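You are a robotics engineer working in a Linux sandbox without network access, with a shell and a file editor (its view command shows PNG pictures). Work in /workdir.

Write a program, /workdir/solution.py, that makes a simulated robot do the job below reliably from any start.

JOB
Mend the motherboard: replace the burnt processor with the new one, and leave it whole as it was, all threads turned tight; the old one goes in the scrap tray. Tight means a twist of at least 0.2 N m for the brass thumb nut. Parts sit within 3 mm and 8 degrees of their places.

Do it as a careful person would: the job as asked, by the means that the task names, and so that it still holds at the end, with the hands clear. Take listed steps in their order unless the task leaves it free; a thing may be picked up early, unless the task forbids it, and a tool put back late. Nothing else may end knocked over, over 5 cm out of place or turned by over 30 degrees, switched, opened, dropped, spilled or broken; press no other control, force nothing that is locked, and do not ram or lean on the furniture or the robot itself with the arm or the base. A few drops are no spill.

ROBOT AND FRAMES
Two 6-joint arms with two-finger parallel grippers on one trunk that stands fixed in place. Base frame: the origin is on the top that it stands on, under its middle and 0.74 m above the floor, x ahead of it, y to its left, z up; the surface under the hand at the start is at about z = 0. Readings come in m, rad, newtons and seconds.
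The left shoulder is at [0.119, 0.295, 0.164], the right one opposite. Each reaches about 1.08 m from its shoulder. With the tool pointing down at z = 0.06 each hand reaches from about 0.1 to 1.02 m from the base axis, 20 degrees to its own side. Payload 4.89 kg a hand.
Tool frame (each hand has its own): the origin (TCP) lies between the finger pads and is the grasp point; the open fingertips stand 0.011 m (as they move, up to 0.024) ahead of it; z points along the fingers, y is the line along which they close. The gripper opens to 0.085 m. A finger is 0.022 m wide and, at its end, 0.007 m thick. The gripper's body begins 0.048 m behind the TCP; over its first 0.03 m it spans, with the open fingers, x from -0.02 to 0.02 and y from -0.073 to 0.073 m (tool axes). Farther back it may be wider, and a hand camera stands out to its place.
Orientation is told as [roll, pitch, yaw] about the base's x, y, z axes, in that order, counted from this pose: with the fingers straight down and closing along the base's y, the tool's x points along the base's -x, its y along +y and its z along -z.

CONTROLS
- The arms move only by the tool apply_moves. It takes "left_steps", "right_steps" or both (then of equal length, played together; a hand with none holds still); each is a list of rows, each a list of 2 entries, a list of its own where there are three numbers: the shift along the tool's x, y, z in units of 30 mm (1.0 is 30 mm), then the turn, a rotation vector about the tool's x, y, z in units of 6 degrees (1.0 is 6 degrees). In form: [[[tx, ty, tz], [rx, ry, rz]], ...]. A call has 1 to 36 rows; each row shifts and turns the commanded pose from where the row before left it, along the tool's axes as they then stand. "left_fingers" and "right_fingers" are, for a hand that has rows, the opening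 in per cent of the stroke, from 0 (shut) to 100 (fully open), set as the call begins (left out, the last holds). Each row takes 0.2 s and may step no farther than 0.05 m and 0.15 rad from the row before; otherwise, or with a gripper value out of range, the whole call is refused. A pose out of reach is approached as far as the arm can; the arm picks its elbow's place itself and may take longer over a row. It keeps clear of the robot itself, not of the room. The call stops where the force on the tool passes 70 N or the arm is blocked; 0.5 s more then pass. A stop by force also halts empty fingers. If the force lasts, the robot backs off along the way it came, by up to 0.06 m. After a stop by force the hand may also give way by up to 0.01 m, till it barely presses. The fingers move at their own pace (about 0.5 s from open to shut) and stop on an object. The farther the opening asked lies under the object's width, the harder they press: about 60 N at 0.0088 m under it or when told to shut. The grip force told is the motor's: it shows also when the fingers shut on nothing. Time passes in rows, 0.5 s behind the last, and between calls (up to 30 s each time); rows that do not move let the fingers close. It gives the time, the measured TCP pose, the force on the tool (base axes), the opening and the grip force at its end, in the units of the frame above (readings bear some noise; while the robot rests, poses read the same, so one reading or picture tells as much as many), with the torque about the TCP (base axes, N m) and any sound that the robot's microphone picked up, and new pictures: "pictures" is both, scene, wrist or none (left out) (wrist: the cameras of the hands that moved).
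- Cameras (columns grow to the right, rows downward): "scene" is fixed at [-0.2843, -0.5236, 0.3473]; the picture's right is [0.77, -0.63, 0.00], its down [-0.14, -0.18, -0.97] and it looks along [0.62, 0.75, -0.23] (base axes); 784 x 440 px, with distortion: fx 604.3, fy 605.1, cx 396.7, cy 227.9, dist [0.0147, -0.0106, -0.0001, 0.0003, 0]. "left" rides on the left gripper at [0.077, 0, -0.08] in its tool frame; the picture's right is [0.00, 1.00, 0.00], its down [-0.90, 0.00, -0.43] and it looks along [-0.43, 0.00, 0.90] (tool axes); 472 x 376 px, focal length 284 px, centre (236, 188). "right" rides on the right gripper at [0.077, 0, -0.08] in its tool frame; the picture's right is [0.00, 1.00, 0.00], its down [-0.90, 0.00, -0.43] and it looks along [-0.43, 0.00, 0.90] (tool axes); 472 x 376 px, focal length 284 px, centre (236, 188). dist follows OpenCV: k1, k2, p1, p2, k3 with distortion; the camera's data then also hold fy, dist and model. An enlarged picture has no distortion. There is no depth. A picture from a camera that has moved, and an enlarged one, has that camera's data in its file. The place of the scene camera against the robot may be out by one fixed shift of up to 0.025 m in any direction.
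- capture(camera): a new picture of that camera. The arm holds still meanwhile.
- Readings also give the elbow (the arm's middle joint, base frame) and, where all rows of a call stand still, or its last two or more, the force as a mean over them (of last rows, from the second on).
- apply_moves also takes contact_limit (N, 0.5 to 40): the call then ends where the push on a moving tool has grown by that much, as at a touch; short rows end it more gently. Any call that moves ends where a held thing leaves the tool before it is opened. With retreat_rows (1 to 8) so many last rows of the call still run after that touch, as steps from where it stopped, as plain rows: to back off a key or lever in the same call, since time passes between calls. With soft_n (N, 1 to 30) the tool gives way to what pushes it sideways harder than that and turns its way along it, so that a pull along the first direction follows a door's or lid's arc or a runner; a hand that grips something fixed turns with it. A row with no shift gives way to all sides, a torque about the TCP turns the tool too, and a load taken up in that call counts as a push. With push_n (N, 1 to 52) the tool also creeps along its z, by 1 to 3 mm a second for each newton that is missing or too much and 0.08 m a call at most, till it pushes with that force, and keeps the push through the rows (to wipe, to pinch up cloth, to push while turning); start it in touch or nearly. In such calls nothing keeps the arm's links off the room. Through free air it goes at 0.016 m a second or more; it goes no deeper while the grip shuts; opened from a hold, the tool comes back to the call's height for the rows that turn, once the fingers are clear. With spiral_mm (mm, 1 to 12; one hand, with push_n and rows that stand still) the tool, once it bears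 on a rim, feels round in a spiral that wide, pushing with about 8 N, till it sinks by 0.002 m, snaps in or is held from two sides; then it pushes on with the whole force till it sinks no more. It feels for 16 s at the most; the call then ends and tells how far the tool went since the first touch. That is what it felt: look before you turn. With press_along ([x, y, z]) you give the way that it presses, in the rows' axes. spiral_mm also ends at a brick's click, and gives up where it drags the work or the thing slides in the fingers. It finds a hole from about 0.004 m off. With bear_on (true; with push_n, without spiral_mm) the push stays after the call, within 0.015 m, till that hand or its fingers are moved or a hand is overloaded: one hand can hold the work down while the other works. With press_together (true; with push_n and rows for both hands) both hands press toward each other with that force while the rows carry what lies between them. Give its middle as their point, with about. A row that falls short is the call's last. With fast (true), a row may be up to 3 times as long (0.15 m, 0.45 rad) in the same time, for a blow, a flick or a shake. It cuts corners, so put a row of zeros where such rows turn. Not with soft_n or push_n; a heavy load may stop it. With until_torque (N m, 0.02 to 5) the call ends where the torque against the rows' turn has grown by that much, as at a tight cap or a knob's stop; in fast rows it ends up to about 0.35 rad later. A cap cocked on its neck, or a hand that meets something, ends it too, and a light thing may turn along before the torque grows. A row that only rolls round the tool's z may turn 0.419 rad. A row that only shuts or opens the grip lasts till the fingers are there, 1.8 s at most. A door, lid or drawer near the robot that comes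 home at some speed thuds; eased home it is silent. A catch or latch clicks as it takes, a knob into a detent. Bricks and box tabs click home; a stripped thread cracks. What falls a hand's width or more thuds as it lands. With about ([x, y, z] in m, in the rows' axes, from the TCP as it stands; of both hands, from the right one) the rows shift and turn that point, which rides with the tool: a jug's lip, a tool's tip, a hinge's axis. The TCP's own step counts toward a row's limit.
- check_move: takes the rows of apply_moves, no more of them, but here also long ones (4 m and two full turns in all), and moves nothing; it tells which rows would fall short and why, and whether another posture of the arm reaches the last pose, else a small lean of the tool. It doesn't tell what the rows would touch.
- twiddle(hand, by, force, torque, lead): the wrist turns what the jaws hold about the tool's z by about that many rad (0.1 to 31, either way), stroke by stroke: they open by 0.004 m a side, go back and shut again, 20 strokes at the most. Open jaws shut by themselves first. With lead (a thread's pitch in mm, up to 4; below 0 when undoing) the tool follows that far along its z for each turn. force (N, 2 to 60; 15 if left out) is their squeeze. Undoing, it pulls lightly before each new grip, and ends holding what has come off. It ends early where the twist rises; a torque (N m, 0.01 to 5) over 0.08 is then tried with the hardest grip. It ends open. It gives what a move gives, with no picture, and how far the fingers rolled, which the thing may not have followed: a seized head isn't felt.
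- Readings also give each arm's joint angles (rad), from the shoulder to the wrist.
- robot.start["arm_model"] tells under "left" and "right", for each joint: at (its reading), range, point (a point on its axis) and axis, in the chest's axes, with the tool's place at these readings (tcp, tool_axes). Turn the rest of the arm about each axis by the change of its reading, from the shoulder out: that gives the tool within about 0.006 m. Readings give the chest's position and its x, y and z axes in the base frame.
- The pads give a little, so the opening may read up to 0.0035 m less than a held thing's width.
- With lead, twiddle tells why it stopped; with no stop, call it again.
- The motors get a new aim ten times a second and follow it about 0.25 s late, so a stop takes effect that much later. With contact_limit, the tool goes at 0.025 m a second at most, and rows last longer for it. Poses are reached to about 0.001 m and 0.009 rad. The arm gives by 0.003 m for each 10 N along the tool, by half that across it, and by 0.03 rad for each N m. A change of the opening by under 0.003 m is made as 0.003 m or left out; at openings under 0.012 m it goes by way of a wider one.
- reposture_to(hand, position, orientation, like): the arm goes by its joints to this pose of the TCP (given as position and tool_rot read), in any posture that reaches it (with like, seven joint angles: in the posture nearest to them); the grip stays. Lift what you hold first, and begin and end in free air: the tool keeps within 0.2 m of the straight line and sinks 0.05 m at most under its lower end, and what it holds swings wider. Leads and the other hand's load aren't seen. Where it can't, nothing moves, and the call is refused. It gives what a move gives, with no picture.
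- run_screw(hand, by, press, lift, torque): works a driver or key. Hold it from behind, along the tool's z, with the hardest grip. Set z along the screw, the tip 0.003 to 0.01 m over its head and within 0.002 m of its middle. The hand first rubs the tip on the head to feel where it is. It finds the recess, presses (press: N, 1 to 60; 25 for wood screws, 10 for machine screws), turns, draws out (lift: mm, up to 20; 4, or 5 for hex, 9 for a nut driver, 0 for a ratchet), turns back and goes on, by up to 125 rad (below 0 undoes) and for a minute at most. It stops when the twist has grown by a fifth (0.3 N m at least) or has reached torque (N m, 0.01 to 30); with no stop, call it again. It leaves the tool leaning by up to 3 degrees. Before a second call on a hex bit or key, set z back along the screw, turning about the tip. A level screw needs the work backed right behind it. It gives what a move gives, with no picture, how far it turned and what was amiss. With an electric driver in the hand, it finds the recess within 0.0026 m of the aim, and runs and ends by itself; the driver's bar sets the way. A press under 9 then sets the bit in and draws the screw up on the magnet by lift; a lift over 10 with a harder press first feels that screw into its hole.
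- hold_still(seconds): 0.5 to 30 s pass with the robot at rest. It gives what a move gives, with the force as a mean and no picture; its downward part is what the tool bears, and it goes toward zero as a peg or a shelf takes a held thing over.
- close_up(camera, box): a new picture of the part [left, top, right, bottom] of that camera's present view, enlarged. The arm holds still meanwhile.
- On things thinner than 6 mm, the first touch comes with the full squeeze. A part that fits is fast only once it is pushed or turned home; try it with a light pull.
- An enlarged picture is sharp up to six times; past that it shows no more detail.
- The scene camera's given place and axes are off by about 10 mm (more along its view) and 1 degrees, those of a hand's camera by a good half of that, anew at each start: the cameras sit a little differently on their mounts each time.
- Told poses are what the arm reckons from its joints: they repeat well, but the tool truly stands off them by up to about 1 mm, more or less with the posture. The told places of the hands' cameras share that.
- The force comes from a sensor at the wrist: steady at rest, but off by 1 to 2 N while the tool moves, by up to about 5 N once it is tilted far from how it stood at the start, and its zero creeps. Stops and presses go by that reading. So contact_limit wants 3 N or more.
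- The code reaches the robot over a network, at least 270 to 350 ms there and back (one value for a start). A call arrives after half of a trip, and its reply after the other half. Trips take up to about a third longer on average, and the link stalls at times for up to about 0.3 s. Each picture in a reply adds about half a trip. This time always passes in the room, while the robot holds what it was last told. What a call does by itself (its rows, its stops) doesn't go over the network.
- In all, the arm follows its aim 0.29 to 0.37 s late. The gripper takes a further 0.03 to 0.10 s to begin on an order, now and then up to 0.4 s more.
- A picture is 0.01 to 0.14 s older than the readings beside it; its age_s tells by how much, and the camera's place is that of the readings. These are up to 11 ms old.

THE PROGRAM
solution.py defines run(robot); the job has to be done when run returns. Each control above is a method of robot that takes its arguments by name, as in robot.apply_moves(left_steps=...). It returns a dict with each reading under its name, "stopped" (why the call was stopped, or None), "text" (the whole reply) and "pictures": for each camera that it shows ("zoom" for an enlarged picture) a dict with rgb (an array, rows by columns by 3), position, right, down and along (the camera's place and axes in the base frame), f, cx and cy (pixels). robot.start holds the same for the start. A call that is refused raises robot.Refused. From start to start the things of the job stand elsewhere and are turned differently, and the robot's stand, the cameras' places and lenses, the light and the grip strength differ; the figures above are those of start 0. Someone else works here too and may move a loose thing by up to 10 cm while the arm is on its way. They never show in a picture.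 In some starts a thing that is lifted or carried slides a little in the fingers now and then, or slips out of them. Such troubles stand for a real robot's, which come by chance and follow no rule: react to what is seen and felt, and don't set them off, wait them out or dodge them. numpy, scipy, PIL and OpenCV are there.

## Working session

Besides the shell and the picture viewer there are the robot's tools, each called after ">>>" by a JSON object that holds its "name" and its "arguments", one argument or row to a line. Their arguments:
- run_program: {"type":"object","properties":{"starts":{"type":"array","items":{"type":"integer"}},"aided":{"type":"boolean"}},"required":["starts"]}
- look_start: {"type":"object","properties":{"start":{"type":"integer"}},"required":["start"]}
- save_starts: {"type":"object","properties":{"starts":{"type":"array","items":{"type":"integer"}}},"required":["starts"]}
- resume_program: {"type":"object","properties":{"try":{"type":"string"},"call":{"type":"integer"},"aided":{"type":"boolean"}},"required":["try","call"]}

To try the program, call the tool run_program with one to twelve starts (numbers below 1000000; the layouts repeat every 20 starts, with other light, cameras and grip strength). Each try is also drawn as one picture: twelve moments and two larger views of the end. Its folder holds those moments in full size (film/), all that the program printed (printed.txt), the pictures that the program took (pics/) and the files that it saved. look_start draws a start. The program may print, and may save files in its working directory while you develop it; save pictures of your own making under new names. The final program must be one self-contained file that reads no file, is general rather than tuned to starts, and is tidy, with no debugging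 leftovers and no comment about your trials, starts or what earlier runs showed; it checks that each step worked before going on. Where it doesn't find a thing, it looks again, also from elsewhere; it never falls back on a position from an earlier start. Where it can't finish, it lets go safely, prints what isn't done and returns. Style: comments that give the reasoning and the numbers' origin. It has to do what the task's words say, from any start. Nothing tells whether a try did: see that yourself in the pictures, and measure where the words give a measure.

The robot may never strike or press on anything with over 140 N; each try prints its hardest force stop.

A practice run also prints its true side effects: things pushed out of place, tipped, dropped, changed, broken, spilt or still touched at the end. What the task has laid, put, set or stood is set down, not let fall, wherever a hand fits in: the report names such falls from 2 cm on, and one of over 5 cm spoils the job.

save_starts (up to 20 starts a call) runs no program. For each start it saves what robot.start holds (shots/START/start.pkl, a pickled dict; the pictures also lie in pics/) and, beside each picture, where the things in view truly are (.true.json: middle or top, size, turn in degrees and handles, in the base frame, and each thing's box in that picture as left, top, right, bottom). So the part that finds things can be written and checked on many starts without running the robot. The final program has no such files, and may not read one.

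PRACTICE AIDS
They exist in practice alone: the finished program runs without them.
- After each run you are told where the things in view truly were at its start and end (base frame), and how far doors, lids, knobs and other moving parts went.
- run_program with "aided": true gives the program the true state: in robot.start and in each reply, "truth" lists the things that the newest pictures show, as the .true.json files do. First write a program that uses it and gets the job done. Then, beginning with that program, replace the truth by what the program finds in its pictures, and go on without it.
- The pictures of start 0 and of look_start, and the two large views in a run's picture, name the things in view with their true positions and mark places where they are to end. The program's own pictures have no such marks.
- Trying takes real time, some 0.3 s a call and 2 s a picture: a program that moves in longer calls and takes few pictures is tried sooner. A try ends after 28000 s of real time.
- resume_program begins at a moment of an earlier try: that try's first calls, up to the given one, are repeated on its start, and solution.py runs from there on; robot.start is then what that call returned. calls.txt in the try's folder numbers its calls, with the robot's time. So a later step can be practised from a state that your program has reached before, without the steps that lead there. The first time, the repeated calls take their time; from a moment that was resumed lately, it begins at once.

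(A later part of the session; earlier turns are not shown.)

```bash
cd /workdir && cat src/a_geometry.py src/b_shapes.py
```

```text
"""Replace a motherboard's burnt processor.

The right arm does the work and sees through its wrist camera; the left one stays out of the way.
The order is the leaflet's: fan, thumb nuts, clamp bar and heat sink come off and wait on the bench,
the burnt processor goes to the scrap tray, and the new one and the cooler go on in reverse.

Every pose comes from fitting a wire model of the thing to a picture. Loose things are looked at
right before they are gripped (somebody may have moved them), and again in the hand right before
they are put in (they may have slid). Lengths are in m, those of the models in mm.
"""
from collections import namedtuple
from copy import copy
from itertools import chain, product, repeat

import cv2
import numpy as np
from scipy import ndimage, optimize
from scipy.spatial.transform import Rotation

MM = 0.001
DEG = np.pi / 180
X, Y, Z = np.eye(3)
inv = np.linalg.inv


class Trouble(Exception):
    """A step has failed in every way that the program knows."""


# ---------------------------------------------------------------------------- poses (4 x 4)

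def pose(axes=np.eye(3), place=(0, 0, 0)):
    result = np.eye(4)
    result[:3, :3], result[:3, 3] = axes, place
    return result


def twist(six):
    """The pose of a shift (first three numbers) and a rotation vector (last three)."""
    return pose(Rotation.from_rotvec(np.array(six[3:6], float)).as_matrix(), six[:3])


def shift(x=0.0, y=0.0, z=0.0):
    return pose(place=(x, y, z))


def turn(x=0.0, y=0.0, z=0.0):
    return twist([0, 0, 0, x, y, z])


def apply(frame, points):
    return np.asarray(points) @ frame[:3, :3].T + frame[:3, 3]


def rotation_vector(frame):
    return Rotation.from_matrix(frame[:3, :3]).as_rotvec()


def yaw_of(frame):
    return np.arctan2(frame[1, 0] - frame[0, 1], frame[0, 0] + frame[1, 1])


def tilt_of(frame):
    return np.arccos(np.clip(frame[2, 2], -1, 1))


def wrap(angle, period=2 * np.pi):
    return (angle + period / 2) % period - period / 2


def unit(vector):
    return vector / (np.linalg.norm(vector) + 1e-12)


def distance(a, b):
    """Level distance between two poses."""
    return np.linalg.norm(a[:2, 3] - b[:2, 3])


def span(reach, step):
    """Even steps from -reach to reach, through zero."""
    count = int(reach / step + 1e-6)
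    return np.arange(-count, count + 1) * step


def lattice(*axes):
    return np.stack(np.meshgrid(*axes, indexing='ij'), -1).reshape(-1, len(axes))


DOWN = pose(np.diag([-1.0, 1.0, -1.0]))     # the tool at orientation [0, 0, 0]


def upright(x, y, z, yaw):
    """A tool pose with the fingers straight down."""
    return shift(x, y, z) @ turn(z=yaw) @ DOWN


def tip_lead(gap):
    """How far the fingertips stand ahead of the TCP. They swing on 57 mm links, which
    gives the data sheet's 11 mm when open and 24 mm when shut."""
    return np.sqrt(0.05715 ** 2 - (gap / 2 - 0.0058) ** 2) - 0.0328


# ---------------------------------------------------------------------------- models

COLOURS = ('bench', 'green', 'red', 'pink', 'gold', 'brown', 'olive', 'grey', 'light', 'dark')


def rectangle(x0, x1, y0, y1):
    return np.array([[x0, y0], [x1, y0], [x1, y1], [x0, y1]], float)


def box(half_x, half_y):
    return rectangle(-half_x, half_x, -half_y, half_y)


def circle(radius, x=0.0, y=0.0, count=24):
    angle = (np.arange(count) + 0.5) * 2 * np.pi / count
    return np.c_[x + radius * np.cos(angle), y + radius * np.sin(angle)]


def rounded(x0, x1, y0, y1, radius):
    """A rectangle with round corners."""
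    centres = rectangle(x0 + radius, x1 - radius, y0 + radius, y1 - radius)[[2, 3, 0, 1]]
    return np.repeat(centres, 4, axis=0) + circle(radius, count=16)


def along(outline, step):
    """Points about a step apart on a closed outline, and its direction at each."""
    points, directions = [], []
    for a, b in zip(outline, np.roll(outline, -1, axis=0)):
        length = np.linalg.norm(b - a)
        count = max(1, round(length / step))
        points += [a + (b - a) * (k + 0.5) / count for k in range(count)]
        directions += [(b - a) / length] * count
    return np.array(points), np.array(directions)


def prism(outline, z0, z1):
    """A convex, anticlockwise outline drawn up from z0 to z1, as planes (normals, offsets)."""
    side = np.roll(outline, -1, axis=0) - outline
    normals = np.c_[side[:, 1], -side[:, 0]] / np.linalg.norm(side, axis=1)[:, None]
    offsets = np.r_[(normals * outline).sum(1), z1, -z0] * MM
    return np.r_[np.c_[normals, np.zeros(len(side))], [[0, 0, 1], [0, 0, -1]]], offsets


def blocked(points, eye, solids):
    """Which points have one of the solids between them and the eye."""
    result = np.zeros(len(points), bool)
    for normals, offsets in solids:
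        rate = (eye - points) @ normals.T
        rate[np.abs(rate) < 1e-12] = 1e-12
        crossing = (offsets - 0.1 * MM - points @ normals.T) / rate
        enters = np.where(rate < 0, crossing, 0).max(1)
        leaves = np.where(rate > 0, crossing, 1).min(1)
        result |= enters < leaves
    return result


class Shape:
    """What a thing looks like: edges, solids that hide edges, and spots of known colour.
    Its origin is the middle of its foot, with z up and y along the line of the studs."""

    def __init__(self, step):
        self.step = step
        self.solids, self.hulls = [], []        # as planes, and as corners
        self.points, self.directions = np.zeros((0, 3)), np.zeros((0, 3))
        self.spots, self.colours, self.weights = np.zeros((0, 3)), np.zeros(0, int), np.zeros(0)
        self.facing = np.zeros((0, 3))          # of each spot; zero for those beside the thing
        self.pinches = []       # where it can be gripped: (middle, closing line, width)
        self.downs = []         # what it can stand on: (direction, grasps that it takes to right it)
        self.ways_up = [np.eye(4)]      # the same as turns, without those that look alike
        self.tipping = 0        # let go at up to this tilt, it falls upright

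    def edge(self, outline, z, step=None):
        points, directions = along(outline, step or self.step)
        self.points = np.r_[self.points, np.c_[points, np.full(len(points), z)] * MM]
        self.directions = np.r_[self.directions, np.c_[directions, np.zeros(len(points))]]

    def solid(self, outline, z0, z1):
        self.solids.append(prism(outline, z0, z1))
        self.hulls.append(np.array([[x, y, z] for x, y in outline for z in (z0, z1)]) * MM)

    def block(self, outline, z0, z1):
        self.solid(outline, z0, z1)
        self.edge(outline, z0)
        self.edge(outline, z1)

    def paint(self, colour, spots, z, weight=1.0, facing=Z):
        """The spots have this colour; with a weight below zero they have another."""
        count = len(spots)
        self.spots = np.r_[self.spots, np.c_[np.array(spots), np.full(count, z)] * MM]
        self.colours = np.r_[self.colours, [COLOURS.index(colour)] * count]
        self.weights = np.r_[self.weights, [weight / count] * count]
        self.facing = np.r_[self.facing, np.broadcast_to(facing, (count, 3))]

    def paint_sides(self, colour, outline, heights, step):
        """About a third of the sides faces up when the thing has fallen over."""
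        spots, directions = along(outline, step)
        for z in heights:
            self.paint(colour, spots, z, 3 / len(heights), np.cross(np.c_[directions, 0 * spots[:, 0]], Z))

    def surround(self, colour, outline, height, step, weight=1.0):
        """The thing's colour ends within this outline, which keeps it from matching larger things."""
        for z in (0, height):
            self.paint(colour, along(outline, step)[0], z, -weight / 2, facing=0)

    def upright_edge(self, x, y, z0, z1):
        heights = np.linspace(z0, z1, 5)[1:-1]
        self.points = np.r_[self.points, lattice([x], [y], heights) * MM]
        self.directions = np.r_[self.directions, [[0, 0, 1]] * len(heights)]

    def pinch(self, middles, line, width):
        self.pinches += [(np.array(middle) * MM, line, width * MM) for middle in middles]

    def stands(self, sides, tipping):
        self.downs = [(-Z, 0), (Z, 2)] + [(sign * side, 1) for side in sides for sign in (-1, 1)]
        self.ways_up += [turn(x=np.pi)] + [turn(*np.cross(Z, side) * np.pi / 2) for side in sides[:2]]
        self.tipping = tipping * DEG

    def finished(self):
        """Edges along x, y and z each fix other things, so the rarer kind counts for more."""
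        kind = np.abs(self.directions).argmax(1)
        self.worth = np.bincount(kind)[kind] ** -0.7
        self.worth /= self.worth.sum()
        self.low, self.high = self.points.min(0), self.points.max(0)
        self.low[2] = 0
        self.middle = (self.low + self.high) / 2
        self.radius = np.linalg.norm(self.points - self.middle, axis=1).max()
        self.moved = np.zeros_like(self.points)
        boxes = [map(np.linspace, hull.min(0), hull.max(0), (np.ptp(hull, axis=0) // 0.015 + 2).astype(int))
                 for hull in self.hulls if len(hull) == 8]
        self.skin = np.concatenate(self.hulls + [lattice(*axes) for axes in boxes])
        return self

    def corners(self, margin=0.0):
        return lattice(*zip(self.low - [margin, margin, 0], self.high + [margin, margin, 0]))


# The sizes below are measured on the parts, in rectified close-ups.
STUD_Y = 50          # the two studs stand this far to either side of the socket's middle
STUD_TOP, PCB_TOP, SOCKET_FOOT = 94, 18.6, 20.5
GOLD_MARK = np.array([[-30.5, 30.5], [-30.5, 47.5], [-47.5, 30.5]])


def board_shape():
    """The bolted board with its cooler on. The origin lies on the bench under the socket."""
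    shape = Shape(4)
    shape.edge(rectangle(-90, 110, -105, 105), 3.9)                     # base plate
    shape.edge(rectangle(-75, 95.1, -85.1, 85.1), PCB_TOP)
    shape.edge(GOLD_MARK, PCB_TOP, step=2)
    shape.edge(rectangle(-50, 2, -82.2, -72.1), 30)                     # white connector
    shape.edge(circle(9.3), 80.1)                                       # the fan's hub
    shape.solid(rectangle(-75, 95, -85, 85), 17, PCB_TOP)
    shape.solid(rectangle(-50, 2, -82.2, -72.1), PCB_TOP, 30)
    shape.solid(rectangle(72, 97, -50, 75), PCB_TOP, 38)                # ports
    shape.solid(box(27.5, 27.5), PCB_TOP, 80)
    for side in (-1, 1):
        shape.solid(circle(13, y=side * STUD_Y, count=12), 55, 80)
        shape.solid(rectangle(-8, 8, *sorted((side * 26, side * 57))), 55, 98)
    shape.paint('green', lattice([-55, -38, 30, 85], [-62, 62, 75]), PCB_TOP)
    shape.paint('bench', along(rectangle(-110, 130, -135, 135), 60)[0], 0, 0.5)
    shape.paint('dark', lattice([-22, 22], [-22, 22]), 80, 0.5)
    shape.paint('light', circle(4, count=4), 80, 0.5)
    shape.paint('light', lattice([-42, -24, -6], [-77]), 30, 0.5)
    shape.paint('gold', [GOLD_MARK.mean(0)], PCB_TOP, 0.2)
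    return shape.finished()


def body(*blocks):
    """A shape that is only kept clear of, from (outline, height) pairs."""
    shape = Shape(0)
    for outline, height in blocks:
        shape.solid(outline, 0, height)
    return shape


BOARD_BODY = body(
    (rectangle(-90, 110, -105, 105), 4), (box(10, 125), 9),                     # plate, bolts
    (rectangle(-75, 95, -85, 85), PCB_TOP), (rectangle(-69, -61, -64, 64), 27),     # board, slot
    (rectangle(-50, 2, -82, -72), 30), (rectangle(46, 65, -44, 44), 27),        # connector, capacitors
    (circle(10.5, 60, -68), 23), (rectangle(72, 97, -40, 72), 48),              # cell, ports
    (box(19, 19), 26), *((box(4.5, 4.5) + corner, 30) for corner in box(19, 19)),   # socket, its guides
    *((box(5.3, 5.3) + corner, 40) for corner in box(23.3, 23.3)),              # the heat sink's guides
    *((circle(radius, y=y), top) for y in (-STUD_Y, STUD_Y) for radius, top in ((5.5, 25), (3.2, STUD_TOP))))
TRAY_BODY = body((box(65, 55), 4), *((rectangle(*wall), 26) for wall in (
    (-65, -61, -55, 55), (61, 65, -55, 55), (-65, 65, -55, -51), (-65, 65, 51, 55))))
PAD_BODY = body((box(35, 35), 3), (box(14, 14), 16))


def fan_shape():
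    shape = Shape(3)
    shape.block(box(27.5, 27.5), 0, 12)
    shape.edge(circle(9.3, count=48), 12.1)                             # the hub's white label
    for side in (-1, 1):
        arm = np.r_[[[-7, 30.5], [7, 30.5]], circle(7, y=STUD_Y, count=20)[:10]] * side
        shape.solid(arm, 14, 30)
        shape.edge(arm, 30, step=2)
        shape.solid(rectangle(-8, 8, *sorted((side * 26, side * 30.5))), 0, 30)
        shape.paint('dark', lattice([-4, 4], side * np.array([33, 42, 52])), 30, 0.5)
    shape.paint('light', np.r_[circle(7, count=6), [[0, 0]]], 12)
    shape.paint('dark', np.r_[lattice([-24, 24], [-24, -18, 18, 24]), circle(10.5, count=8)], 12)
    shape.paint('dark', lattice([-16, 16], [-52, -42, 42, 52]), 14, -0.5, facing=0)
    shape.paint('dark', np.r_[lattice([-24, 24], [-24, -18, 18, 24]), lattice([0], [-56, 0, 56])], 0,
                facing=-Z)
    shape.paint_sides('dark', box(27.5, 27.5), [6], 12)
    shape.pinch([(0, 0, 6)], X, 55)
    shape.pinch([(-21, 0, 6), (21, 0, 6)], Y, 55)                       # beside the arms
    shape.stands([X], 55)
    return shape.finished()


def nut_shape():
    shape = Shape(1.5)
    shape.block(circle(12.8, count=48), 5, 15)                          # mean of the flutes
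    shape.solid(circle(6.4), 0, 5)
    shape.edge(circle(6.4), 0)
    for z in (0, 15):
        shape.edge(circle(3.2, count=16), z)
    shape.paint('gold', np.r_[circle(11, count=12), circle(6, count=6)], 15)
    shape.paint('gold', circle(11, count=12), 5, facing=-Z)
    shape.paint_sides('gold', circle(12.8), [7, 13], 4)
    shape.paint_sides('gold', circle(6.4, count=12), [2], 4)
    shape.surround('gold', circle(16, count=12), 15, 10)
    across = [turn(z=angle)[:3, 0] for angle in np.arange(8) * np.pi / 8]
    for line in across:
        shape.pinch([(0, 0, 10)], line, 25.6)
    shape.pinch([(0, 0, 7.5)], Z, 15)
    shape.stands(across, 0)
    return shape.finished()


def bar_shape():
    shape = Shape(4)
    shape.solid(box(7, 59), 0, 10)
    shape.edge(box(7, 59), 0)
    shape.edge(box(6.8, 58.8), 10, step=2.5)                            # inside its chamfer
    for z, facing in ((10, Z), (0, -Z)):
        shape.paint('red', lattice([-4.5, 4.5], span(56, 14)), z, facing=facing)
        for side in (-1, 1):
            shape.edge(circle(3.9, y=side * STUD_Y, count=20), z)
    shape.paint_sides('red', box(7, 59), [5], 14)
    shape.surround('red', box(11, 63), 10, 12)
    for line, width in ((X, 14), (Z, 10)):
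        shape.pinch(lattice([0], [0, -40, 40], [5]), line, width)
    shape.stands([X], 40)
    shape.downs[1] = (Z, 0)         # its top and its foot are alike
    del shape.ways_up[1]
    return shape.finished()


def sink_shape():
    shape = Shape(10)
    shape.solid(box(25, 25), 0, 3)
    shape.edge(box(25, 25), 0, step=4)
    fins = np.linspace(-24.2, 24.2, 15)
    for x in fins:
        top = 24 if abs(x) < 8 else 26                                  # the groove for the bar
        fin = rectangle(x - 0.8, x + 0.8, -25, 25)
        shape.solid(fin, 0, top)
        shape.edge(fin, top)
        for corner in fin[[0, 2]]:
            shape.upright_edge(*corner, 3, top)
        shape.paint('light', lattice([x], [-22, 0, 22]), top, 0.5 / len(fins))
    shape.paint('grey', lattice(span(21, 7), span(21, 7)), 25)
    shape.paint('light', lattice(span(21, 14), span(21, 14)), 0, facing=-Z)
    shape.paint_sides('grey', box(25, 25), [5, 21], 12)
    shape.surround('grey', box(29, 29), 26, 12)
    for line in (X, Y):
        shape.pinch([(0, 0, 13)], line, 50)
    shape.stands([X, Y], 40)
    return shape.finished()


def processor_shape(colour, underside):
    """The cut, gold corner is at (-x, +y), as it is in the socket."""
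    def cut_square(half, cut):
        return np.array([[-half, -half], [half, -half], [half, half],
                         [cut - half, half], [-half, half - cut]])

    shape = Shape(2)
    shape.block(cut_square(20, 5.5), 0, 2)
    shape.solid(cut_square(18.7, 4.7), 2, 6)
    shape.edge(cut_square(18.7, 4.7), 6)
    shape.edge(np.array([[-18.6, 5.2], [-5.2, 18.6]]), 6)
    band = np.array([[-16, 11], [-13.5, 13.5], [-11, 16]])
    shape.paint('gold', band, 6, 0.5)
    shape.paint(colour, along(box(16, 16), 8)[0][:10], 6)
    shape.paint(colour, lattice([-15.5], [-10, -2]), 6, 0.2)
    shape.paint(underside, lattice(span(16, 16), span(16, 16)), 0, facing=-Z)
    shape.surround(colour, box(24, 24), 6, 12, 0.7)
    shape.paint(underside, along(box(24, 24), 12)[0], 0, -0.7, facing=-Z)
    for line in (X, Y):
        shape.pinch([(0, 0, 2)], line, 40)
    shape.stands([], 80)
    return shape.finished()


def tray_shape():
    shape = Shape(5)
    shape.edge(rounded(-65, 65, -55, 55, 12), 26)
    shape.edge(rounded(-65, 65, -55, 55, 12), 0)
    shape.solid(rounded(-65, 65, -55, 55, 12), 0, 26)
    shape.paint('red', along(box(58, 48), 16)[0], 26)
    shape.surround('red', box(73, 63), 26, 16)
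    return shape.finished()


def pad_shape():
    """The pink pad on which the new processor waits."""
    shape = Shape(5)
    shape.solid(box(35, 35), 0, 3)
    shape.solid(box(20, 20), 3, 22)
    shape.edge(box(35, 35), 3)
    shape.paint('pink', along(box(30, 30), 12)[0], 3)
    shape.surround('pink', box(42, 42), 3, 16)
    return shape.finished()


def finger_solids(gap):
    """The fingers and their links in the tool's frame, a little oversize."""
    inner, tip = gap / 2 / MM, tip_lead(gap) / MM
    solids = []
    for side in (-1, 1):
        for width, y0, y1, z in ((12, inner - 0.3, inner + 10, tip + 1),
                                 (16, inner + 5, inner + 60, tip - 12),
                                 (20, max(0.8 * inner, 7), 70, tip - 51)):
            solids.append(prism(rectangle(-width, width, *sorted((side * y0, side * y1))), -60, z))
    return solids


def hand_skin(gap):
    """Points on the outside of the fingers, gripper, camera and flange, in the tool's frame."""
    inner, tip = gap / 2 / MM, tip_lead(gap) / MM
    finger = np.r_[lattice(span(11, 5.5), inner + np.array([0, 3.7, 7.5]), [tip]),
                   lattice([-11, 11], [inner, inner + 8], tip - np.array([6, 12, 20])),
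                   lattice([-12, 0, 12], [inner, inner + 13], [tip - 30]),
                   lattice(span(19, 9.5), inner + np.array([0, 15, 30]), [tip - 45]),
                   lattice(span(20, 10), np.arange(0, 74, 12), [-48])]
    camera = np.array([[x, y, z] for y in span(24, 12)
                       for x, z in ((56, -84), (70, -78), (84, -72), (98, -66), (110, -92))])
    rings = [np.c_[circle(radius, count=20), np.full(20, z)]
             for radius, z in ((40, -78), (40, -130), (48, -190))]
    return np.concatenate([finger, finger * [1, -1, 1], camera, *rings]) * MM
```

```bash
cd /workdir && cat src/c_vision.py
```

```text
# ---------------------------------------------------------------------------- seeing

def ramp(value, zero, one):
    return np.clip((value - zero) / (one - zero), 0, 1)


def chroma(rgb):
    """log(red / green) and log(green / blue), which shade and exposure hardly change."""
    logs = np.log(rgb + 4)
    return logs[..., :2] - logs[..., 1:]


BLUE_MAT = np.array([-0.22, -0.14])     # the bench's chroma under the usual light


class View:
    """A picture of the wrist camera with everything needed to measure in it."""

    def __init__(self, picture, tool, gap, mount_error, bench_chroma):
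        self.rgb = cv2.GaussianBlur(np.asarray(picture['rgb'], np.float32), (0, 0), 0.7)
        axes = np.array([picture['right'], picture['down'], picture['along']]).T
        self.told = pose(Rotation.from_matrix(axes).as_matrix(), picture['position'])
        self.camera = self.told @ mount_error
        self.focal = picture['f']
        self.centre = np.array([picture['cx'], picture['cy']]) - 0.5     # to array indices
        self.size = np.array(self.rgb.shape[1::-1])
        self.tool, self.gap, self.bench_chroma = tool, gap, bench_chroma
        self.layers = {}

    def project(self, points):
        """Pixels of points in the camera's frame."""
        return points[..., :2] / np.maximum(points[..., 2:], 1e-3) * self.focal + self.centre

    def pixels(self, points):
        """Pixels of points in the base frame."""
        return self.project(apply(inv(self.camera), points))

    def scale(self, frame):
        """Pixels to the metre at a thing's distance."""
        return self.focal / max((inv(self.camera) @ frame)[2, 3], 0.05)

    def shows(self, points):
        """Which points in the base frame lie in the picture and clear of the fingers."""
        pixels, to_tool = self.pixels(points), inv(self.tool)
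        inside = ((pixels > 3) & (pixels < self.size - 4)).all(1)
        inside[inside] = ~blocked(apply(to_tool, points[inside]),
                                  apply(to_tool, self.camera[:3, 3]), finger_solids(self.gap))
        return inside

    def colours(self):
        """How much each pixel has of each of COLOURS, from 0 to 1. The limits lie midway
        between the chromas and brightnesses of the things themselves. A colour cast shifts
        all chromas alike, so the bench serves as the white balance."""
        if 'colours' not in self.layers:
            both, level = chroma(self.rgb), self.rgb.max(2)
            red, yellow = np.moveaxis(both - np.clip(self.bench_chroma - BLUE_MAT, -0.18, 0.18), 2, 0)
            bench = ramp(np.linalg.norm(both - self.bench_chroma, axis=2), 0.2, 0.11)
            plain = ramp(np.hypot(red - 0.04, yellow - 0.06), 0.28, 0.16)
            brass = ramp(red, -0.25, -0.1) * ramp(red, 0.9, 0.65) * ramp(yellow, 0.3, 0.6)
            glare = ramp(self.rgb[..., 1], 225, 245)        # a lamp's image in metal has no colour
            maps = dict(
                bench=bench,
                green=ramp(np.minimum(-red, yellow), 0.08, 0.2),
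                red=ramp(red, 0.5, 0.75),
                pink=ramp(red, 0.15, 0.27) * ramp(red, 0.75, 0.6) * ramp(yellow, 0.25, 0.12),
                gold=np.maximum(brass, 0.5 * glare),
                brown=ramp(red, 0, 0.15) * ramp(red, 0.9, 0.65) * ramp(yellow, 0.15, 0.35),
                olive=ramp(np.hypot(red + 0.04, yellow - 0.22), 0.17, 0.1),
                grey=plain,
                light=plain * ramp(level, 60, 95),
                dark=plain * ramp(level, 100, 70))
            self.layers['colours'] = np.stack([maps[name] for name in COLOURS], -1)
        return self.layers['colours']

    def evidence(self, blur):
        """Layers for the search: each colour from -1 to 1, then the local edge direction as the
        cosine and sine of twice its angle. All are zero (no evidence) where the fingers are."""
        blur = round(max(blur, 0.5) * 2) / 2
        if blur not in self.layers:
            gx, gy = (cv2.Sobel(self.rgb, -1, *order) / 4 for order in ((1, 0), (0, 1)))
            xx, yy, xy = (gx * gx).sum(2), (gy * gy).sum(2), (gx * gy).sum(2)
            direction = np.stack([xx - yy, 2 * xy], -1) / (xx + yy + 150)[..., None]
            layers = np.concatenate([2 * self.colours() - 1, direction], -1).astype(np.float32)
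            layers *= self.clear_of_fingers()[..., None]
            layers = cv2.GaussianBlur(layers, (0, 0), blur)
            self.layers[blur] = np.pad(layers, ((1, 1), (1, 1), (0, 0)))
        return self.layers[blur]

    def clear_of_fingers(self):
        if 'clear' not in self.layers:
            columns, rows = (np.arange(2, size, 4) for size in self.size)
            rays = (lattice(rows, columns)[:, ::-1] - self.centre) / self.focal
            to_tool = inv(self.tool) @ self.camera
            far = apply(to_tool, np.c_[rays, np.ones(len(rays))])
            clear = ~blocked(far, to_tool[:3, 3], finger_solids(self.gap))
            clear = clear.reshape(len(rows), len(columns)).astype(np.float32)
            self.layers['clear'] = cv2.resize(clear, tuple(map(int, self.size)))
        return self.layers['clear']

    def outline(self, shape, frame, clip=True):
        """Which edge points of a shape the camera can see, their pixels and edge normals."""
        eye = apply(inv(frame), self.camera[:3, 3])
        seen = ~blocked(shape.points - shape.moved, eye, shape.solids)
        if clip:
            seen &= self.shows(apply(frame, shape.points))
        points = shape.points[seen]
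        pixels = self.pixels(apply(frame, points))
        ahead = self.pixels(apply(frame, points + 0.1 * MM * shape.directions[seen])) - pixels
        ahead /= np.linalg.norm(ahead, axis=1)[:, None] + 1e-12
        return seen, pixels, ahead[:, ::-1] * [1, -1]

    def match(self, shape, frame, shifts, step):
        """How well the picture agrees with the shape at frame + each shift: colour, edges."""
        layers = self.evidence(0.4 * step * self.scale(frame))
        to_camera = inv(self.camera)
        moved = (to_camera[:3, :3] @ shifts.T).astype(np.float32)[..., None]
        samples = 120 if len(shifts) < 5000 else 40

        def cells(points):
            """Where the layers of each point's pixel begin, for each shift."""
            x, y, z = apply(to_camera @ frame, points).T.astype(np.float32)[:, None] + moved
            scale = np.float32(self.focal) / np.maximum(z, 1e-3)
            column, row = (np.clip(value * scale + float(centre + 1.5), 0, int(size + 1)).astype(np.int32)
                           for value, centre, size in zip((x, y), self.centre, self.size))
            return (row * layers.shape[1] + column) * layers.shape[2]

        # A spot beside the thing says nothing if the thing itself is before or behind it.
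        # Nor does one on a steep face, which mirrors the bench.
        eye, beside = apply(inv(frame), self.camera[:3, 3]), ~shape.facing.any(1)
        counts = beside | (shape.facing @ frame[2, :3] > 0.4)
        spots = shape.spots[counts]
        hidden = blocked(spots + beside[counts, None] * (spots - eye), eye, shape.solids)
        weights = shape.weights[counts] * ~hidden
        weights[weights < 0] *= min(weights[weights > 0].sum(), 1)      # it takes the colour to be it
        colour = layers.take(cells(spots) + shape.colours[counts]) @ weights / (np.abs(weights).sum() + 1e-6)

        seen, _, normals = self.outline(shape, frame, clip=False)
        worth = np.cumsum(shape.worth[seen])
        keep = np.searchsorted(worth, (np.arange(samples) + 0.5) / samples * worth[-1])
        index, (x, y) = cells(shape.points[seen][keep]) + len(COLOURS), normals[keep].T
        edges = layers.take(index) @ (x * x - y * y) + layers.take(index + 1) @ (2 * x * y)
        return colour, edges / samples

    def snap(self, pixels, normals, reach):
        """Offset along each normal to the nearest strong edge, and a weight from 0 to 1."""
        steps = span(np.ceil(reach) + 1.5, 0.5)
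        profile = 0
        for aside in (-1.5, 0, 1.5):        # three lines side by side average out the grain
            start = pixels + aside * normals[:, ::-1] * [1, -1]
            line = (start[:, None] + steps[:, None] * normals[:, None]).astype(np.float32)
            profile = profile + cv2.remap(self.rgb, line, None, cv2.INTER_CUBIC,
                                          borderMode=cv2.BORDER_REPLICATE) / 3
        slope = np.linalg.norm(profile[:, 2:] - profile[:, :-2], axis=2)
        before, here, after, steps = slope[:, :-2], slope[:, 1:-1], slope[:, 2:], steps[2:-2]
        merit = here / (here + 12) * np.exp(-0.5 * (steps / (0.6 * reach)) ** 2)
        merit *= (here >= before) & (here > after)
        best = np.arange(len(pixels)), merit.argmax(1)
        before, here, after = before[best], here[best], after[best]
        vertex = 0.25 * (before - after) / np.minimum(before - 2 * here + after, -1e-6)
        weights = (merit[best] > 0) * here ** 2 / (here ** 2 + 36)
        return steps[best[1]] + np.clip(vertex, -0.25, 0.25), weights


Fit = namedtuple('Fit', 'frame colour met')     # met: the share of the edges that are there


def merit(fit):
    return fit.met + 0.5 * fit.colour


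def search(views, shape, guess, axes, reach, swing, step, count=1):
    """Try the shape on a grid of poses round the guess: shifted within reach along the axes and
    turned within swing about them. Gives the count best poses that are not each other's
    neighbours, each with its colour score."""
    shifts = lattice(*(span(r, step) for r in reach)) @ axes.T
    pivot = pose(axes, apply(guess, shape.middle))
    pitch = 1.5 * step / shape.radius           # moves the shape's rim by little more than a step
    found = []
    for angles in lattice(*(span(s, min(s, pitch)) if s else [0] for s in swing)):
        frame = pivot @ turn(*angles) @ inv(pivot) @ guess
        colour, edges = np.mean([view.match(shape, frame, shifts, step) for view in views], axis=0)
        total = colour + edges
        for _ in range(count):
            k = total.argmax()
            found.append((total[k], shift(*shifts[k]) @ frame, colour[k]))
            total[np.linalg.norm(shifts - shifts[k], axis=1) < 2.5 * step] = -np.inf
    best, corners = [], shape.corners()
    for _, frame, colour in sorted(found, key=lambda item: -item[0]):
        if len(best) < count and all(np.abs(apply(frame, corners) - apply(other, corners)).max()
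                                     > 2.5 * step for other, _ in best):
            best.append((frame, colour))
    return best


def refine(views, shape, guess, axes, spread):
    """Pull the shape's edges onto those of the pictures (Gauss-Newton, outliers weighed down).
    spread says how far it may be expected to shift along the axes and to turn about them."""
    pivot = pose(axes, apply(guess, shape.middle))
    rest = inv(pivot) @ guess
    x, met = np.zeros(6), 0.0
    for reach in np.array([1.5, 1.2, 1.0, 0.8, 0.6, 0.5, 0.4, 0.4]) * MM:
        frame = pivot @ twist(x) @ rest
        normal, right, hits, worth = np.diag(1 / spread ** 2), -x / spread ** 2, 0.0, 0.0
        for view in views:
            seen, pixels, normals = view.outline(shape, frame)
            if seen.sum() < 8:
                continue
            scale = view.scale(frame)
            within = max(1.5, reach * scale)
            offsets, weights = view.snap(pixels, normals, within)
            error = 0.3 + 0.1 * MM * scale          # of an edge in the picture and in the model
            weights *= shape.worth[seen]
            hits += weights @ (1 / (1 + (offsets / (2.5 * error)) ** 4))
            worth += shape.worth[seen].sum()
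            # Neighbouring points err alike, so a whole shape counts as 40 independent ones.
            weights *= 40 / error ** 2 / (1 + (offsets / (0.35 * within)) ** 2)
            slopes = np.array([
                ((view.pixels(apply(pivot @ twist(x + nudge) @ rest, shape.points[seen])) - pixels)
                 * normals).sum(1) / 1e-6 for nudge in 1e-6 * np.eye(6)])
            normal += (slopes * weights) @ slopes.T
            right += (slopes * weights) @ offsets
        x = x + np.linalg.solve(normal, right)
        met = hits / max(worth, 0.2 * len(views))   # a scrap of the shape is no proof
    frame = pivot @ twist(x) @ rest
    colour = np.mean([view.match(shape, frame, np.zeros((1, 3)), 0)[0] for view in views])
    return Fit(frame, colour, met)


def find_all(views, shape, guess, reach, swing, step, spread, axes=np.eye(3), count=4):
    """Search from coarse to fine and refine the best few poses."""
    fits = []
    for frame, _ in search(views, shape, guess, axes, reach, swing, step, count):
        fine = step
        while fine > 0.8 * MM:
            near, turned = np.minimum(reach, 1.4 * fine), np.minimum(swing, 1.5 * fine / shape.radius)
            fine /= 3
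            for about_one_axis in np.diag(turned)[turned > 0] if turned.any() else [turned]:
                frame = search(views, shape, frame, axes, near, about_one_axis, fine)[0][0]
        fits.append(refine(views, shape, frame, axes, spread))
    return fits


def find(*arguments, **options):
    return max(find_all(*arguments, **options), key=merit)


def lying(shape, way_up, place):
    """The shape's pose, that way up, with its middle over a place and its lowest point at it."""
    x, y, _ = apply(way_up, shape.middle)
    return shift(*place - np.array([x, y, apply(way_up, shape.corners())[:, 2].min()])) @ way_up


def find_anyhow(views, shape, period, place):
    """The fits near a place of a thing that may be any way up and may lean on something.
    Most things come to rest level, so such fits get a small bonus."""
    step, fits = shape.radius / 16 + 2 * MM, []
    for way_up in shape.ways_up:
        swing = period / 2 if abs(way_up[2, 2]) > 0.5 else np.pi
        for frame, _ in search(views, shape, lying(shape, way_up, place), np.eye(3),
                               (0.024, 0.024, 0.024), (0, 0, swing), step, count=2):
            near, turned = [2 * step] * 3, 2 * step / shape.radius
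            fits += find_all(views, shape, frame, near, (36 * DEG, 36 * DEG, turned), step, LOOSE, count=2)
            fits += [fit._replace(met=fit.met + 0.04) for fit in
                     find_all(views, shape, frame, near, (0, 0, turned), step, LEVEL, count=2)]
    return fits


def as_seen(view, shape, frame):
    """The shape with its edges moved to where this picture has them, its pose being known.
    Fitted to a later picture from the same side, it is free of the model's small errors."""
    seen, pixels, normals = view.outline(shape, frame)
    offsets, weights = view.snap(pixels, normals, max(1.5, 0.7 * MM * view.scale(frame)))
    to_camera = inv(view.camera) @ frame
    points = apply(to_camera, shape.points[seen])
    points[:, :2] += normals * (offsets * (weights > 0.5) * points[:, 2] / view.focal)[:, None]
    learnt = copy(shape)
    learnt.moved = np.zeros_like(shape.points)
    learnt.moved[seen] = apply(inv(to_camera), points) - shape.points[seen]
    learnt.points = shape.points + learnt.moved
    return learnt


# How free a thing is, as three shifts and three turns. RESTING: on a top of known height. LEVEL: on
# any top. In the tool's axes (y between the pads), GRIPPED: still resting; HELD: as it was last
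# seen; SLID: anywhere between the pads. LOOSE: anyhow.
RESTING = np.array([5 * MM, 5 * MM, 0.2 * MM, 0.15 * DEG, 0.15 * DEG, 5 * DEG])
LEVEL = np.array([5 * MM, 5 * MM, 5 * MM, 0.15 * DEG, 0.15 * DEG, 5 * DEG])
GRIPPED = np.array([5 * MM, 0.3 * MM, 0.2 * MM, 0.15 * DEG, 0.15 * DEG, 1 * DEG])
HELD = np.array([0.3 * MM, 0.3 * MM, 0.3 * MM, 0.4 * DEG, 0.5 * DEG, 1 * DEG])
SLID = np.array([5 * MM, 0.5 * MM, 5 * MM, 0.4 * DEG, 5 * DEG, 1 * DEG])
LOOSE = np.array([5 * MM, 5 * MM, 5 * MM, 5 * DEG, 5 * DEG, 5 * DEG])
```

```bash
cd /workdir && cat src/d_hand.py
```

```text
# ---------------------------------------------------------------------------- the hand

class Dropped(Exception):
    """What the hand held has left it."""


STILL = [[0, 0, 0], [0, 0, 0]]
OPEN = 0.085
ROW_SHIFT, ROW_TURN, ROW_ROLL = 0.045, 0.14, 0.41    # just under what a row may do
WRIST_RANGE = 2.9                                    # of the last joint's 3.05 rad either way
UPPER_ARM, FOREARM, WRIST_LINK, WRIST_TO_TCP = 0.425, 0.392, 0.1, 0.242     # from arm_model
ARM_SECTION = np.r_[[-Z], np.c_[circle(1, count=8), np.zeros(8)]] * 0.06    # its links are 0.12 m thick


class Hand:
    """One arm. Moves are planned from the measured pose, so errors do not add up."""

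    def __init__(self, robot, side):
        self.robot, self.side = robot, side
        model = robot.start['arm_model'][side]
        shoulder = np.array(model['point'][0])
        self.shoulder = shoulder + robot.start['chest position']
        self.base = self.shoulder[:2]
        self.wrist_offset = (np.array(model['point'][-1]) - shoulder) @ model['axis'][1]
        self.asked = None       # the opening last asked for
        self.load = None        # the part that is held
        self.snapped = False    # a push fit has been heard to go home
        self.read(robot.start)

    def read(self, reply):
        def reading(name):
            return np.array(reply[f'{self.side}_{name}'])

        self.reply = reply
        axes = Rotation.from_euler('xyz', reading('tool_rot')).as_matrix()
        self.tool = pose(axes, reading('position')) @ DOWN
        self.force = reading('wrist_force')
        self.gap, self.wrist = float(reading('finger_gap')), reading('joint angles')[-1]
        self.snapped |= any('snap' in line for line in reply['text'].splitlines() if 'heard' in line)
        # Without a thing between them, the fingers reach the opening that was asked for.
        if self.load and self.gap < self.asked + 1.2 * MM:
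            self.load = None
            raise Dropped

    def heading(self, tool):
        """The first joint's angle at a pose."""
        x, y = apply(tool, -WRIST_TO_TCP * Z)[:2] - self.base
        return np.arctan2(y, x) - np.arcsin(np.clip(self.wrist_offset / np.hypot(x, y), -1, 1))

    def wrist_at(self, goal):
        """The last joint's angle at a pose: it takes up what the first joint turns."""
        there, here = (self.heading(tool) - yaw_of(tool @ DOWN) for tool in (goal, self.tool))
        return wrap(self.wrist + there - here)

    def elbow_axis(self, tool):
        heading = self.heading(tool)
        return np.array([-np.sin(heading), np.cos(heading), 0])

    def locks(self, tool):
        """Whether the tool leans to within 35 degrees of the elbow's axis, where the wrist locks."""
        return abs(tool[:3, 2] @ self.elbow_axis(tool)) > np.cos(35 * DEG)

    def arm_skin(self, tool):
        """Points on the wrist and forearm at a pose. The robot itself keeps them off its own base."""
        axis, third = self.elbow_axis(tool), apply(tool, -WRIST_TO_TCP * Z)
        second = third - WRIST_LINK * unit(np.cross(tool[:3, 2], axis))
        first = second - self.wrist_offset * axis
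        reach, way = np.linalg.norm(first - self.shoulder), unit(first - self.shoulder)
        ahead = (UPPER_ARM ** 2 - FOREARM ** 2 + reach ** 2) / (2 * reach)
        aside = np.sqrt(max(UPPER_ARM ** 2 - ahead ** 2, 0))
        elbow = self.shoulder + ahead * way + aside * np.cross(way, axis)
        links = (third, second, 3), (second, first, 3), (first, elbow, 8)
        middles = np.concatenate([np.linspace(*link) for link in links])
        points = (middles[:, None] + ARM_SECTION).reshape(-1, 3)
        return np.r_[[third], points[np.linalg.norm(points[:, :2] - self.base, axis=1) > 0.22]]

    def turning(self, goal):
        """A function from the share of the way to the tool's axes, and the whole angle. The turn
        goes the way round that keeps the wrist within its range."""
        start = self.tool
        spin = wrap(yaw_of(goal @ DOWN) - yaw_of(start @ DOWN))
        spin -= 2 * np.pi * round((self.wrist_at(goal) - self.wrist + spin) / (2 * np.pi))
        lean = rotation_vector(turn(z=-spin) @ goal @ inv(start))
        return (lambda share: (turn(z=share * spin) @ turn(*share * lean) @ start)[:3, :3],
                abs(spin) + np.linalg.norm(lean))

    def stations(self, places, shares, angle, step):
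        """Rows of (x, y, z, share of the turn) from here through the places.
        A place that is given twice makes a pause, so that the corner there is not cut."""
        result = [np.r_[self.tool[:3, 3], 0]]
        for station in np.c_[places, shares]:
            leg = station - result[-1]
            count = int(max(np.linalg.norm(leg[:3]) / step, leg[3] * angle / ROW_TURN) - 1e-6) + 1
            result += list(np.linspace(result[-1], station, count + 1)[1:])
        return np.array(result[1:])

    def through(self, places, shares, goal, step=ROW_SHIFT):
        """Row poses from here through the places, turned by those shares of the way to the goal."""
        axes_at, angle = self.turning(goal)
        return [pose(axes_at(share), place) for *place, share in self.stations(places, shares, angle, step)]

    def line(self, goal, step=ROW_SHIFT):
        return self.through([goal[:3, 3]], [1], goal, step)

    def rows(self, path):
        rows, at = [], self.tool
        for goal in path:
            step = inv(at) @ goal
            moved, turned = np.round(step[:3, 3], 4), rotation_vector(step)    # the robot rounds so
            rows.append([(moved / 0.03).tolist(), (turned / (6 * DEG)).tolist()])
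            at = at @ twist(np.r_[moved, turned])
        return rows

    def play(self, rows, gap=None, **options):
        if gap is not None:
            self.asked = gap
            options[f'{self.side}_fingers'] = float(np.clip(100 * gap / OPEN, 0, 100))
        self.read(self.robot.apply_moves(**{f'{self.side}_steps': rows}, **options))
        return not self.reply['stopped']

    def follow(self, path, gap=None, **options):
        """True if the tool got to the path's end. A row that falls short reports no stop."""
        for first in range(0, len(path), 35):
            part = path[first:first + 35]
            if not self.play(self.rows(part) + [STILL], gap, **options):
                return False
            if np.linalg.norm(self.tool[:3, 3] - part[-1][:3, 3]) > 12 * MM:
                return False
        return True

    def move(self, goal, step=ROW_SHIFT, **options):
        return self.follow(self.line(goal, step), **options)

    def rise(self, height, **options):
        """Straight up to that height of the TCP, unless it is higher already."""
        return self.move(shift(z=max(height - self.tool[2, 3], 0)) @ self.tool, **options)

    def settle(self, goal):
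        """Take out what friction in the joints has left of a move."""
        for _ in range(3):
            error = inv(self.tool) @ goal
            if (np.linalg.norm(error[:3, 3]) < 0.3 * MM
                    and np.linalg.norm(rotation_vector(error)) < 0.25 * DEG):
                return
            self.move(goal, contact_limit=8)

    def set_gap(self, gap):
        self.play([STILL], gap)

    def release(self, gap):
        self.load = None
        self.set_gap(gap)

    def roll(self, angle, sink=0.0, **options):
        """Turn about the fingers' direction (clockwise from above), sinking evenly meanwhile."""
        count = max(1, int(np.ceil(abs(angle) / ROW_ROLL)))
        depths = np.diff(np.round(np.linspace(0, sink, count + 1), 4))
        return self.play([[[0, 0, float(depth / 0.03)], [0, 0, float(angle / count / (6 * DEG))]]
                          for depth in depths], **options)

    def can_follow(self, path):
        """The check takes longer rows than a move, so every few poses will do."""
        path = path[::-(len(path) // 16 + 1)][::-1]
        text = self.robot.check_move(**{f'{self.side}_steps': self.rows(path)})['text']
        return 'every row is in reach' in text

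    def can_reach(self, goal, *beyond):
        """Whether the arm can go to the goal from straight above, and on from there."""
        if abs(self.wrist_at(goal)) > WRIST_RANGE:
            return False
        height = max(self.tool[2, 3], goal[2, 3])
        places = [[*self.tool[:2, 3], height], [*goal[:2, 3], height], goal[:3, 3]]
        return self.can_follow(self.through(places, [0, 1, 1], goal, step=0.3)[::-3][::-1] + list(beyond))


class Eye:
    """The hand's camera."""

    def __init__(self, robot, hand):
        self.robot, self.hand = robot, hand
        self.mount_error = np.eye(4)
        self.bench_chroma = None
        self.whole = self.view(robot.start['pictures'][hand.side])
        self.mount = inv(hand.tool) @ self.whole.told

    def view(self, picture):
        return View(picture, self.hand.tool, self.hand.gap, self.mount_error, self.bench_chroma)

    def wide(self):
        return self.view(self.robot.capture(camera=self.hand.side)['pictures'][self.hand.side])

    def close(self, shape, frame, margin):
        """An enlarged picture of a shape and so much of its surroundings."""
        return self.enlarged(apply(frame, shape.corners(margin)))

    def enlarged(self, points):
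        camera = self.hand.tool @ self.mount @ self.mount_error
        size = self.whole.size
        pixels = self.whole.project(apply(inv(camera), points))
        low, high = np.clip(pixels.min(0), 0, size), np.clip(pixels.max(0), 0, size)
        extent = size * max(((high - low) / size).max(), 1 / 5)
        corner = np.clip((low + high - extent) / 2, 0, size - extent)
        reply = self.robot.close_up(camera=self.hand.side,
                                    box=[int(v) for v in np.r_[corner, corner + extent]])
        return self.view(reply['pictures']['zoom'])


OVER_LEAFLET = 0.3          # it is 0.265 m tall


class Bench:
    """A map of the bench in 1 cm cells: where it is bare, and how far tall things are."""
    CELL = 0.01

    def __init__(self):
        self.axes = np.arange(-0.15, 0.9, self.CELL), np.arange(-1.0, 1.0, self.CELL)
        self.form = tuple(map(len, self.axes))
        self.cells = lattice(*self.axes, [0])
        self.bare = np.zeros(len(self.cells), bool)
        self.clearance = self.low = self.high = None

    def add(self, view):
        seen = view.shows(self.cells)
        column, row = np.round(view.pixels(self.cells[seen])).astype(int).T
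        self.bare[seen] |= view.colours()[row, column, COLOURS.index('bench')] > 0.5

    def under(self, shape, frame, margin=0.0):
        points = apply(inv(frame), self.cells + [0, 0, frame[2, 3]])[:, :2]
        return ((points > shape.low[:2] - margin) & (points < shape.high[:2] + margin)).all(1)

    def distance_from(self, mask):
        return ndimage.distance_transform_edt(~mask.reshape(self.form), sampling=self.CELL).ravel()

    def finish(self, low_things):
        """What is neither bare nor one of these things counts as tall: the leaflet, the robot's
        own parts, and all that was not seen."""
        top = self.cells[ndimage.binary_opening(self.bare.reshape(self.form), np.ones((3, 3))).ravel()]
        self.low, self.high = top.min(0), top.max(0)
        tall = ~self.bare
        for thing in low_things:
            tall &= ~self.under(thing.shape, thing.frame, 0.025)
        tall = ndimage.binary_opening(tall.reshape(self.form), np.ones((3, 3)))
        self.clearance = self.distance_from(tall) - self.distance_from(~tall)

    def room(self, places):
        """The distance from each place to the nearest tall thing; below zero within one."""
        index = np.round((np.asarray(places)[..., :2] - self.cells[0, :2]) / self.CELL).astype(int)
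        index = np.clip(index, 0, np.array(self.form) - 1)
        return self.clearance.reshape(self.form)[index[..., 0], index[..., 1]]

    def overhang(self, points):
        """How far the points reach over the bench's back or ends, where there are walls.
        A cable duct stands out from the back wall, from about 0.15 m up."""
        x, y, z = points.T
        return np.max([x + 0.05 * (z > 0.13) - self.high[0], y - self.high[1], self.low[1] - y])

    def intrusion(self, points):
        """How far the points reach into the tall things; -2 cm if they keep well off."""
        return max(-self.room(points[points[:, 2] < OVER_LEAFLET]).min(initial=0.02), self.overhang(points))

    def is_free(self, points):
        """Whether the points keep off the tall things, whose outline is wider than their tops."""
        return (self.overhang(points) < self.CELL / 2
                and (points[:, 2] > np.minimum(-2.5 * self.room(points), OVER_LEAFLET) - 5 * MM).all())


class Relief:
    """How high the known things stand, each made wider by a margin (below zero: narrower)."""
    CELL, CORNER, SIZE = 2 * MM, np.array([-0.15, -1.0]), np.array([500, 1000])

    def __init__(self, things, margin):
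        heights = np.zeros(self.SIZE[::-1], np.float32)
        hulls = [apply(thing.frame, hull) for thing in things for hull in thing.body.hulls]
        for hull in sorted(hulls, key=lambda hull: hull[:, 2].max()):
            cv2.fillConvexPoly(heights, cv2.convexHull(self.index(hull)), hull[:, 2].max())
        size = 2 * round(abs(margin) / self.CELL) + 1
        self.heights = (cv2.dilate if margin > 0 else cv2.erode)(heights, np.ones((size, size), np.uint8))

    def index(self, points):
        index = np.round((points[..., :2] - self.CORNER) / self.CELL)
        return np.clip(index, 0, self.SIZE - 1).astype(np.int32)

    def under(self, points):
        index = self.index(points)
        return self.heights[index[..., 1], index[..., 0]]

    def clearance(self, points):
        """How far the points could sink."""
        return (points[:, 2] - self.under(points)).min()
```

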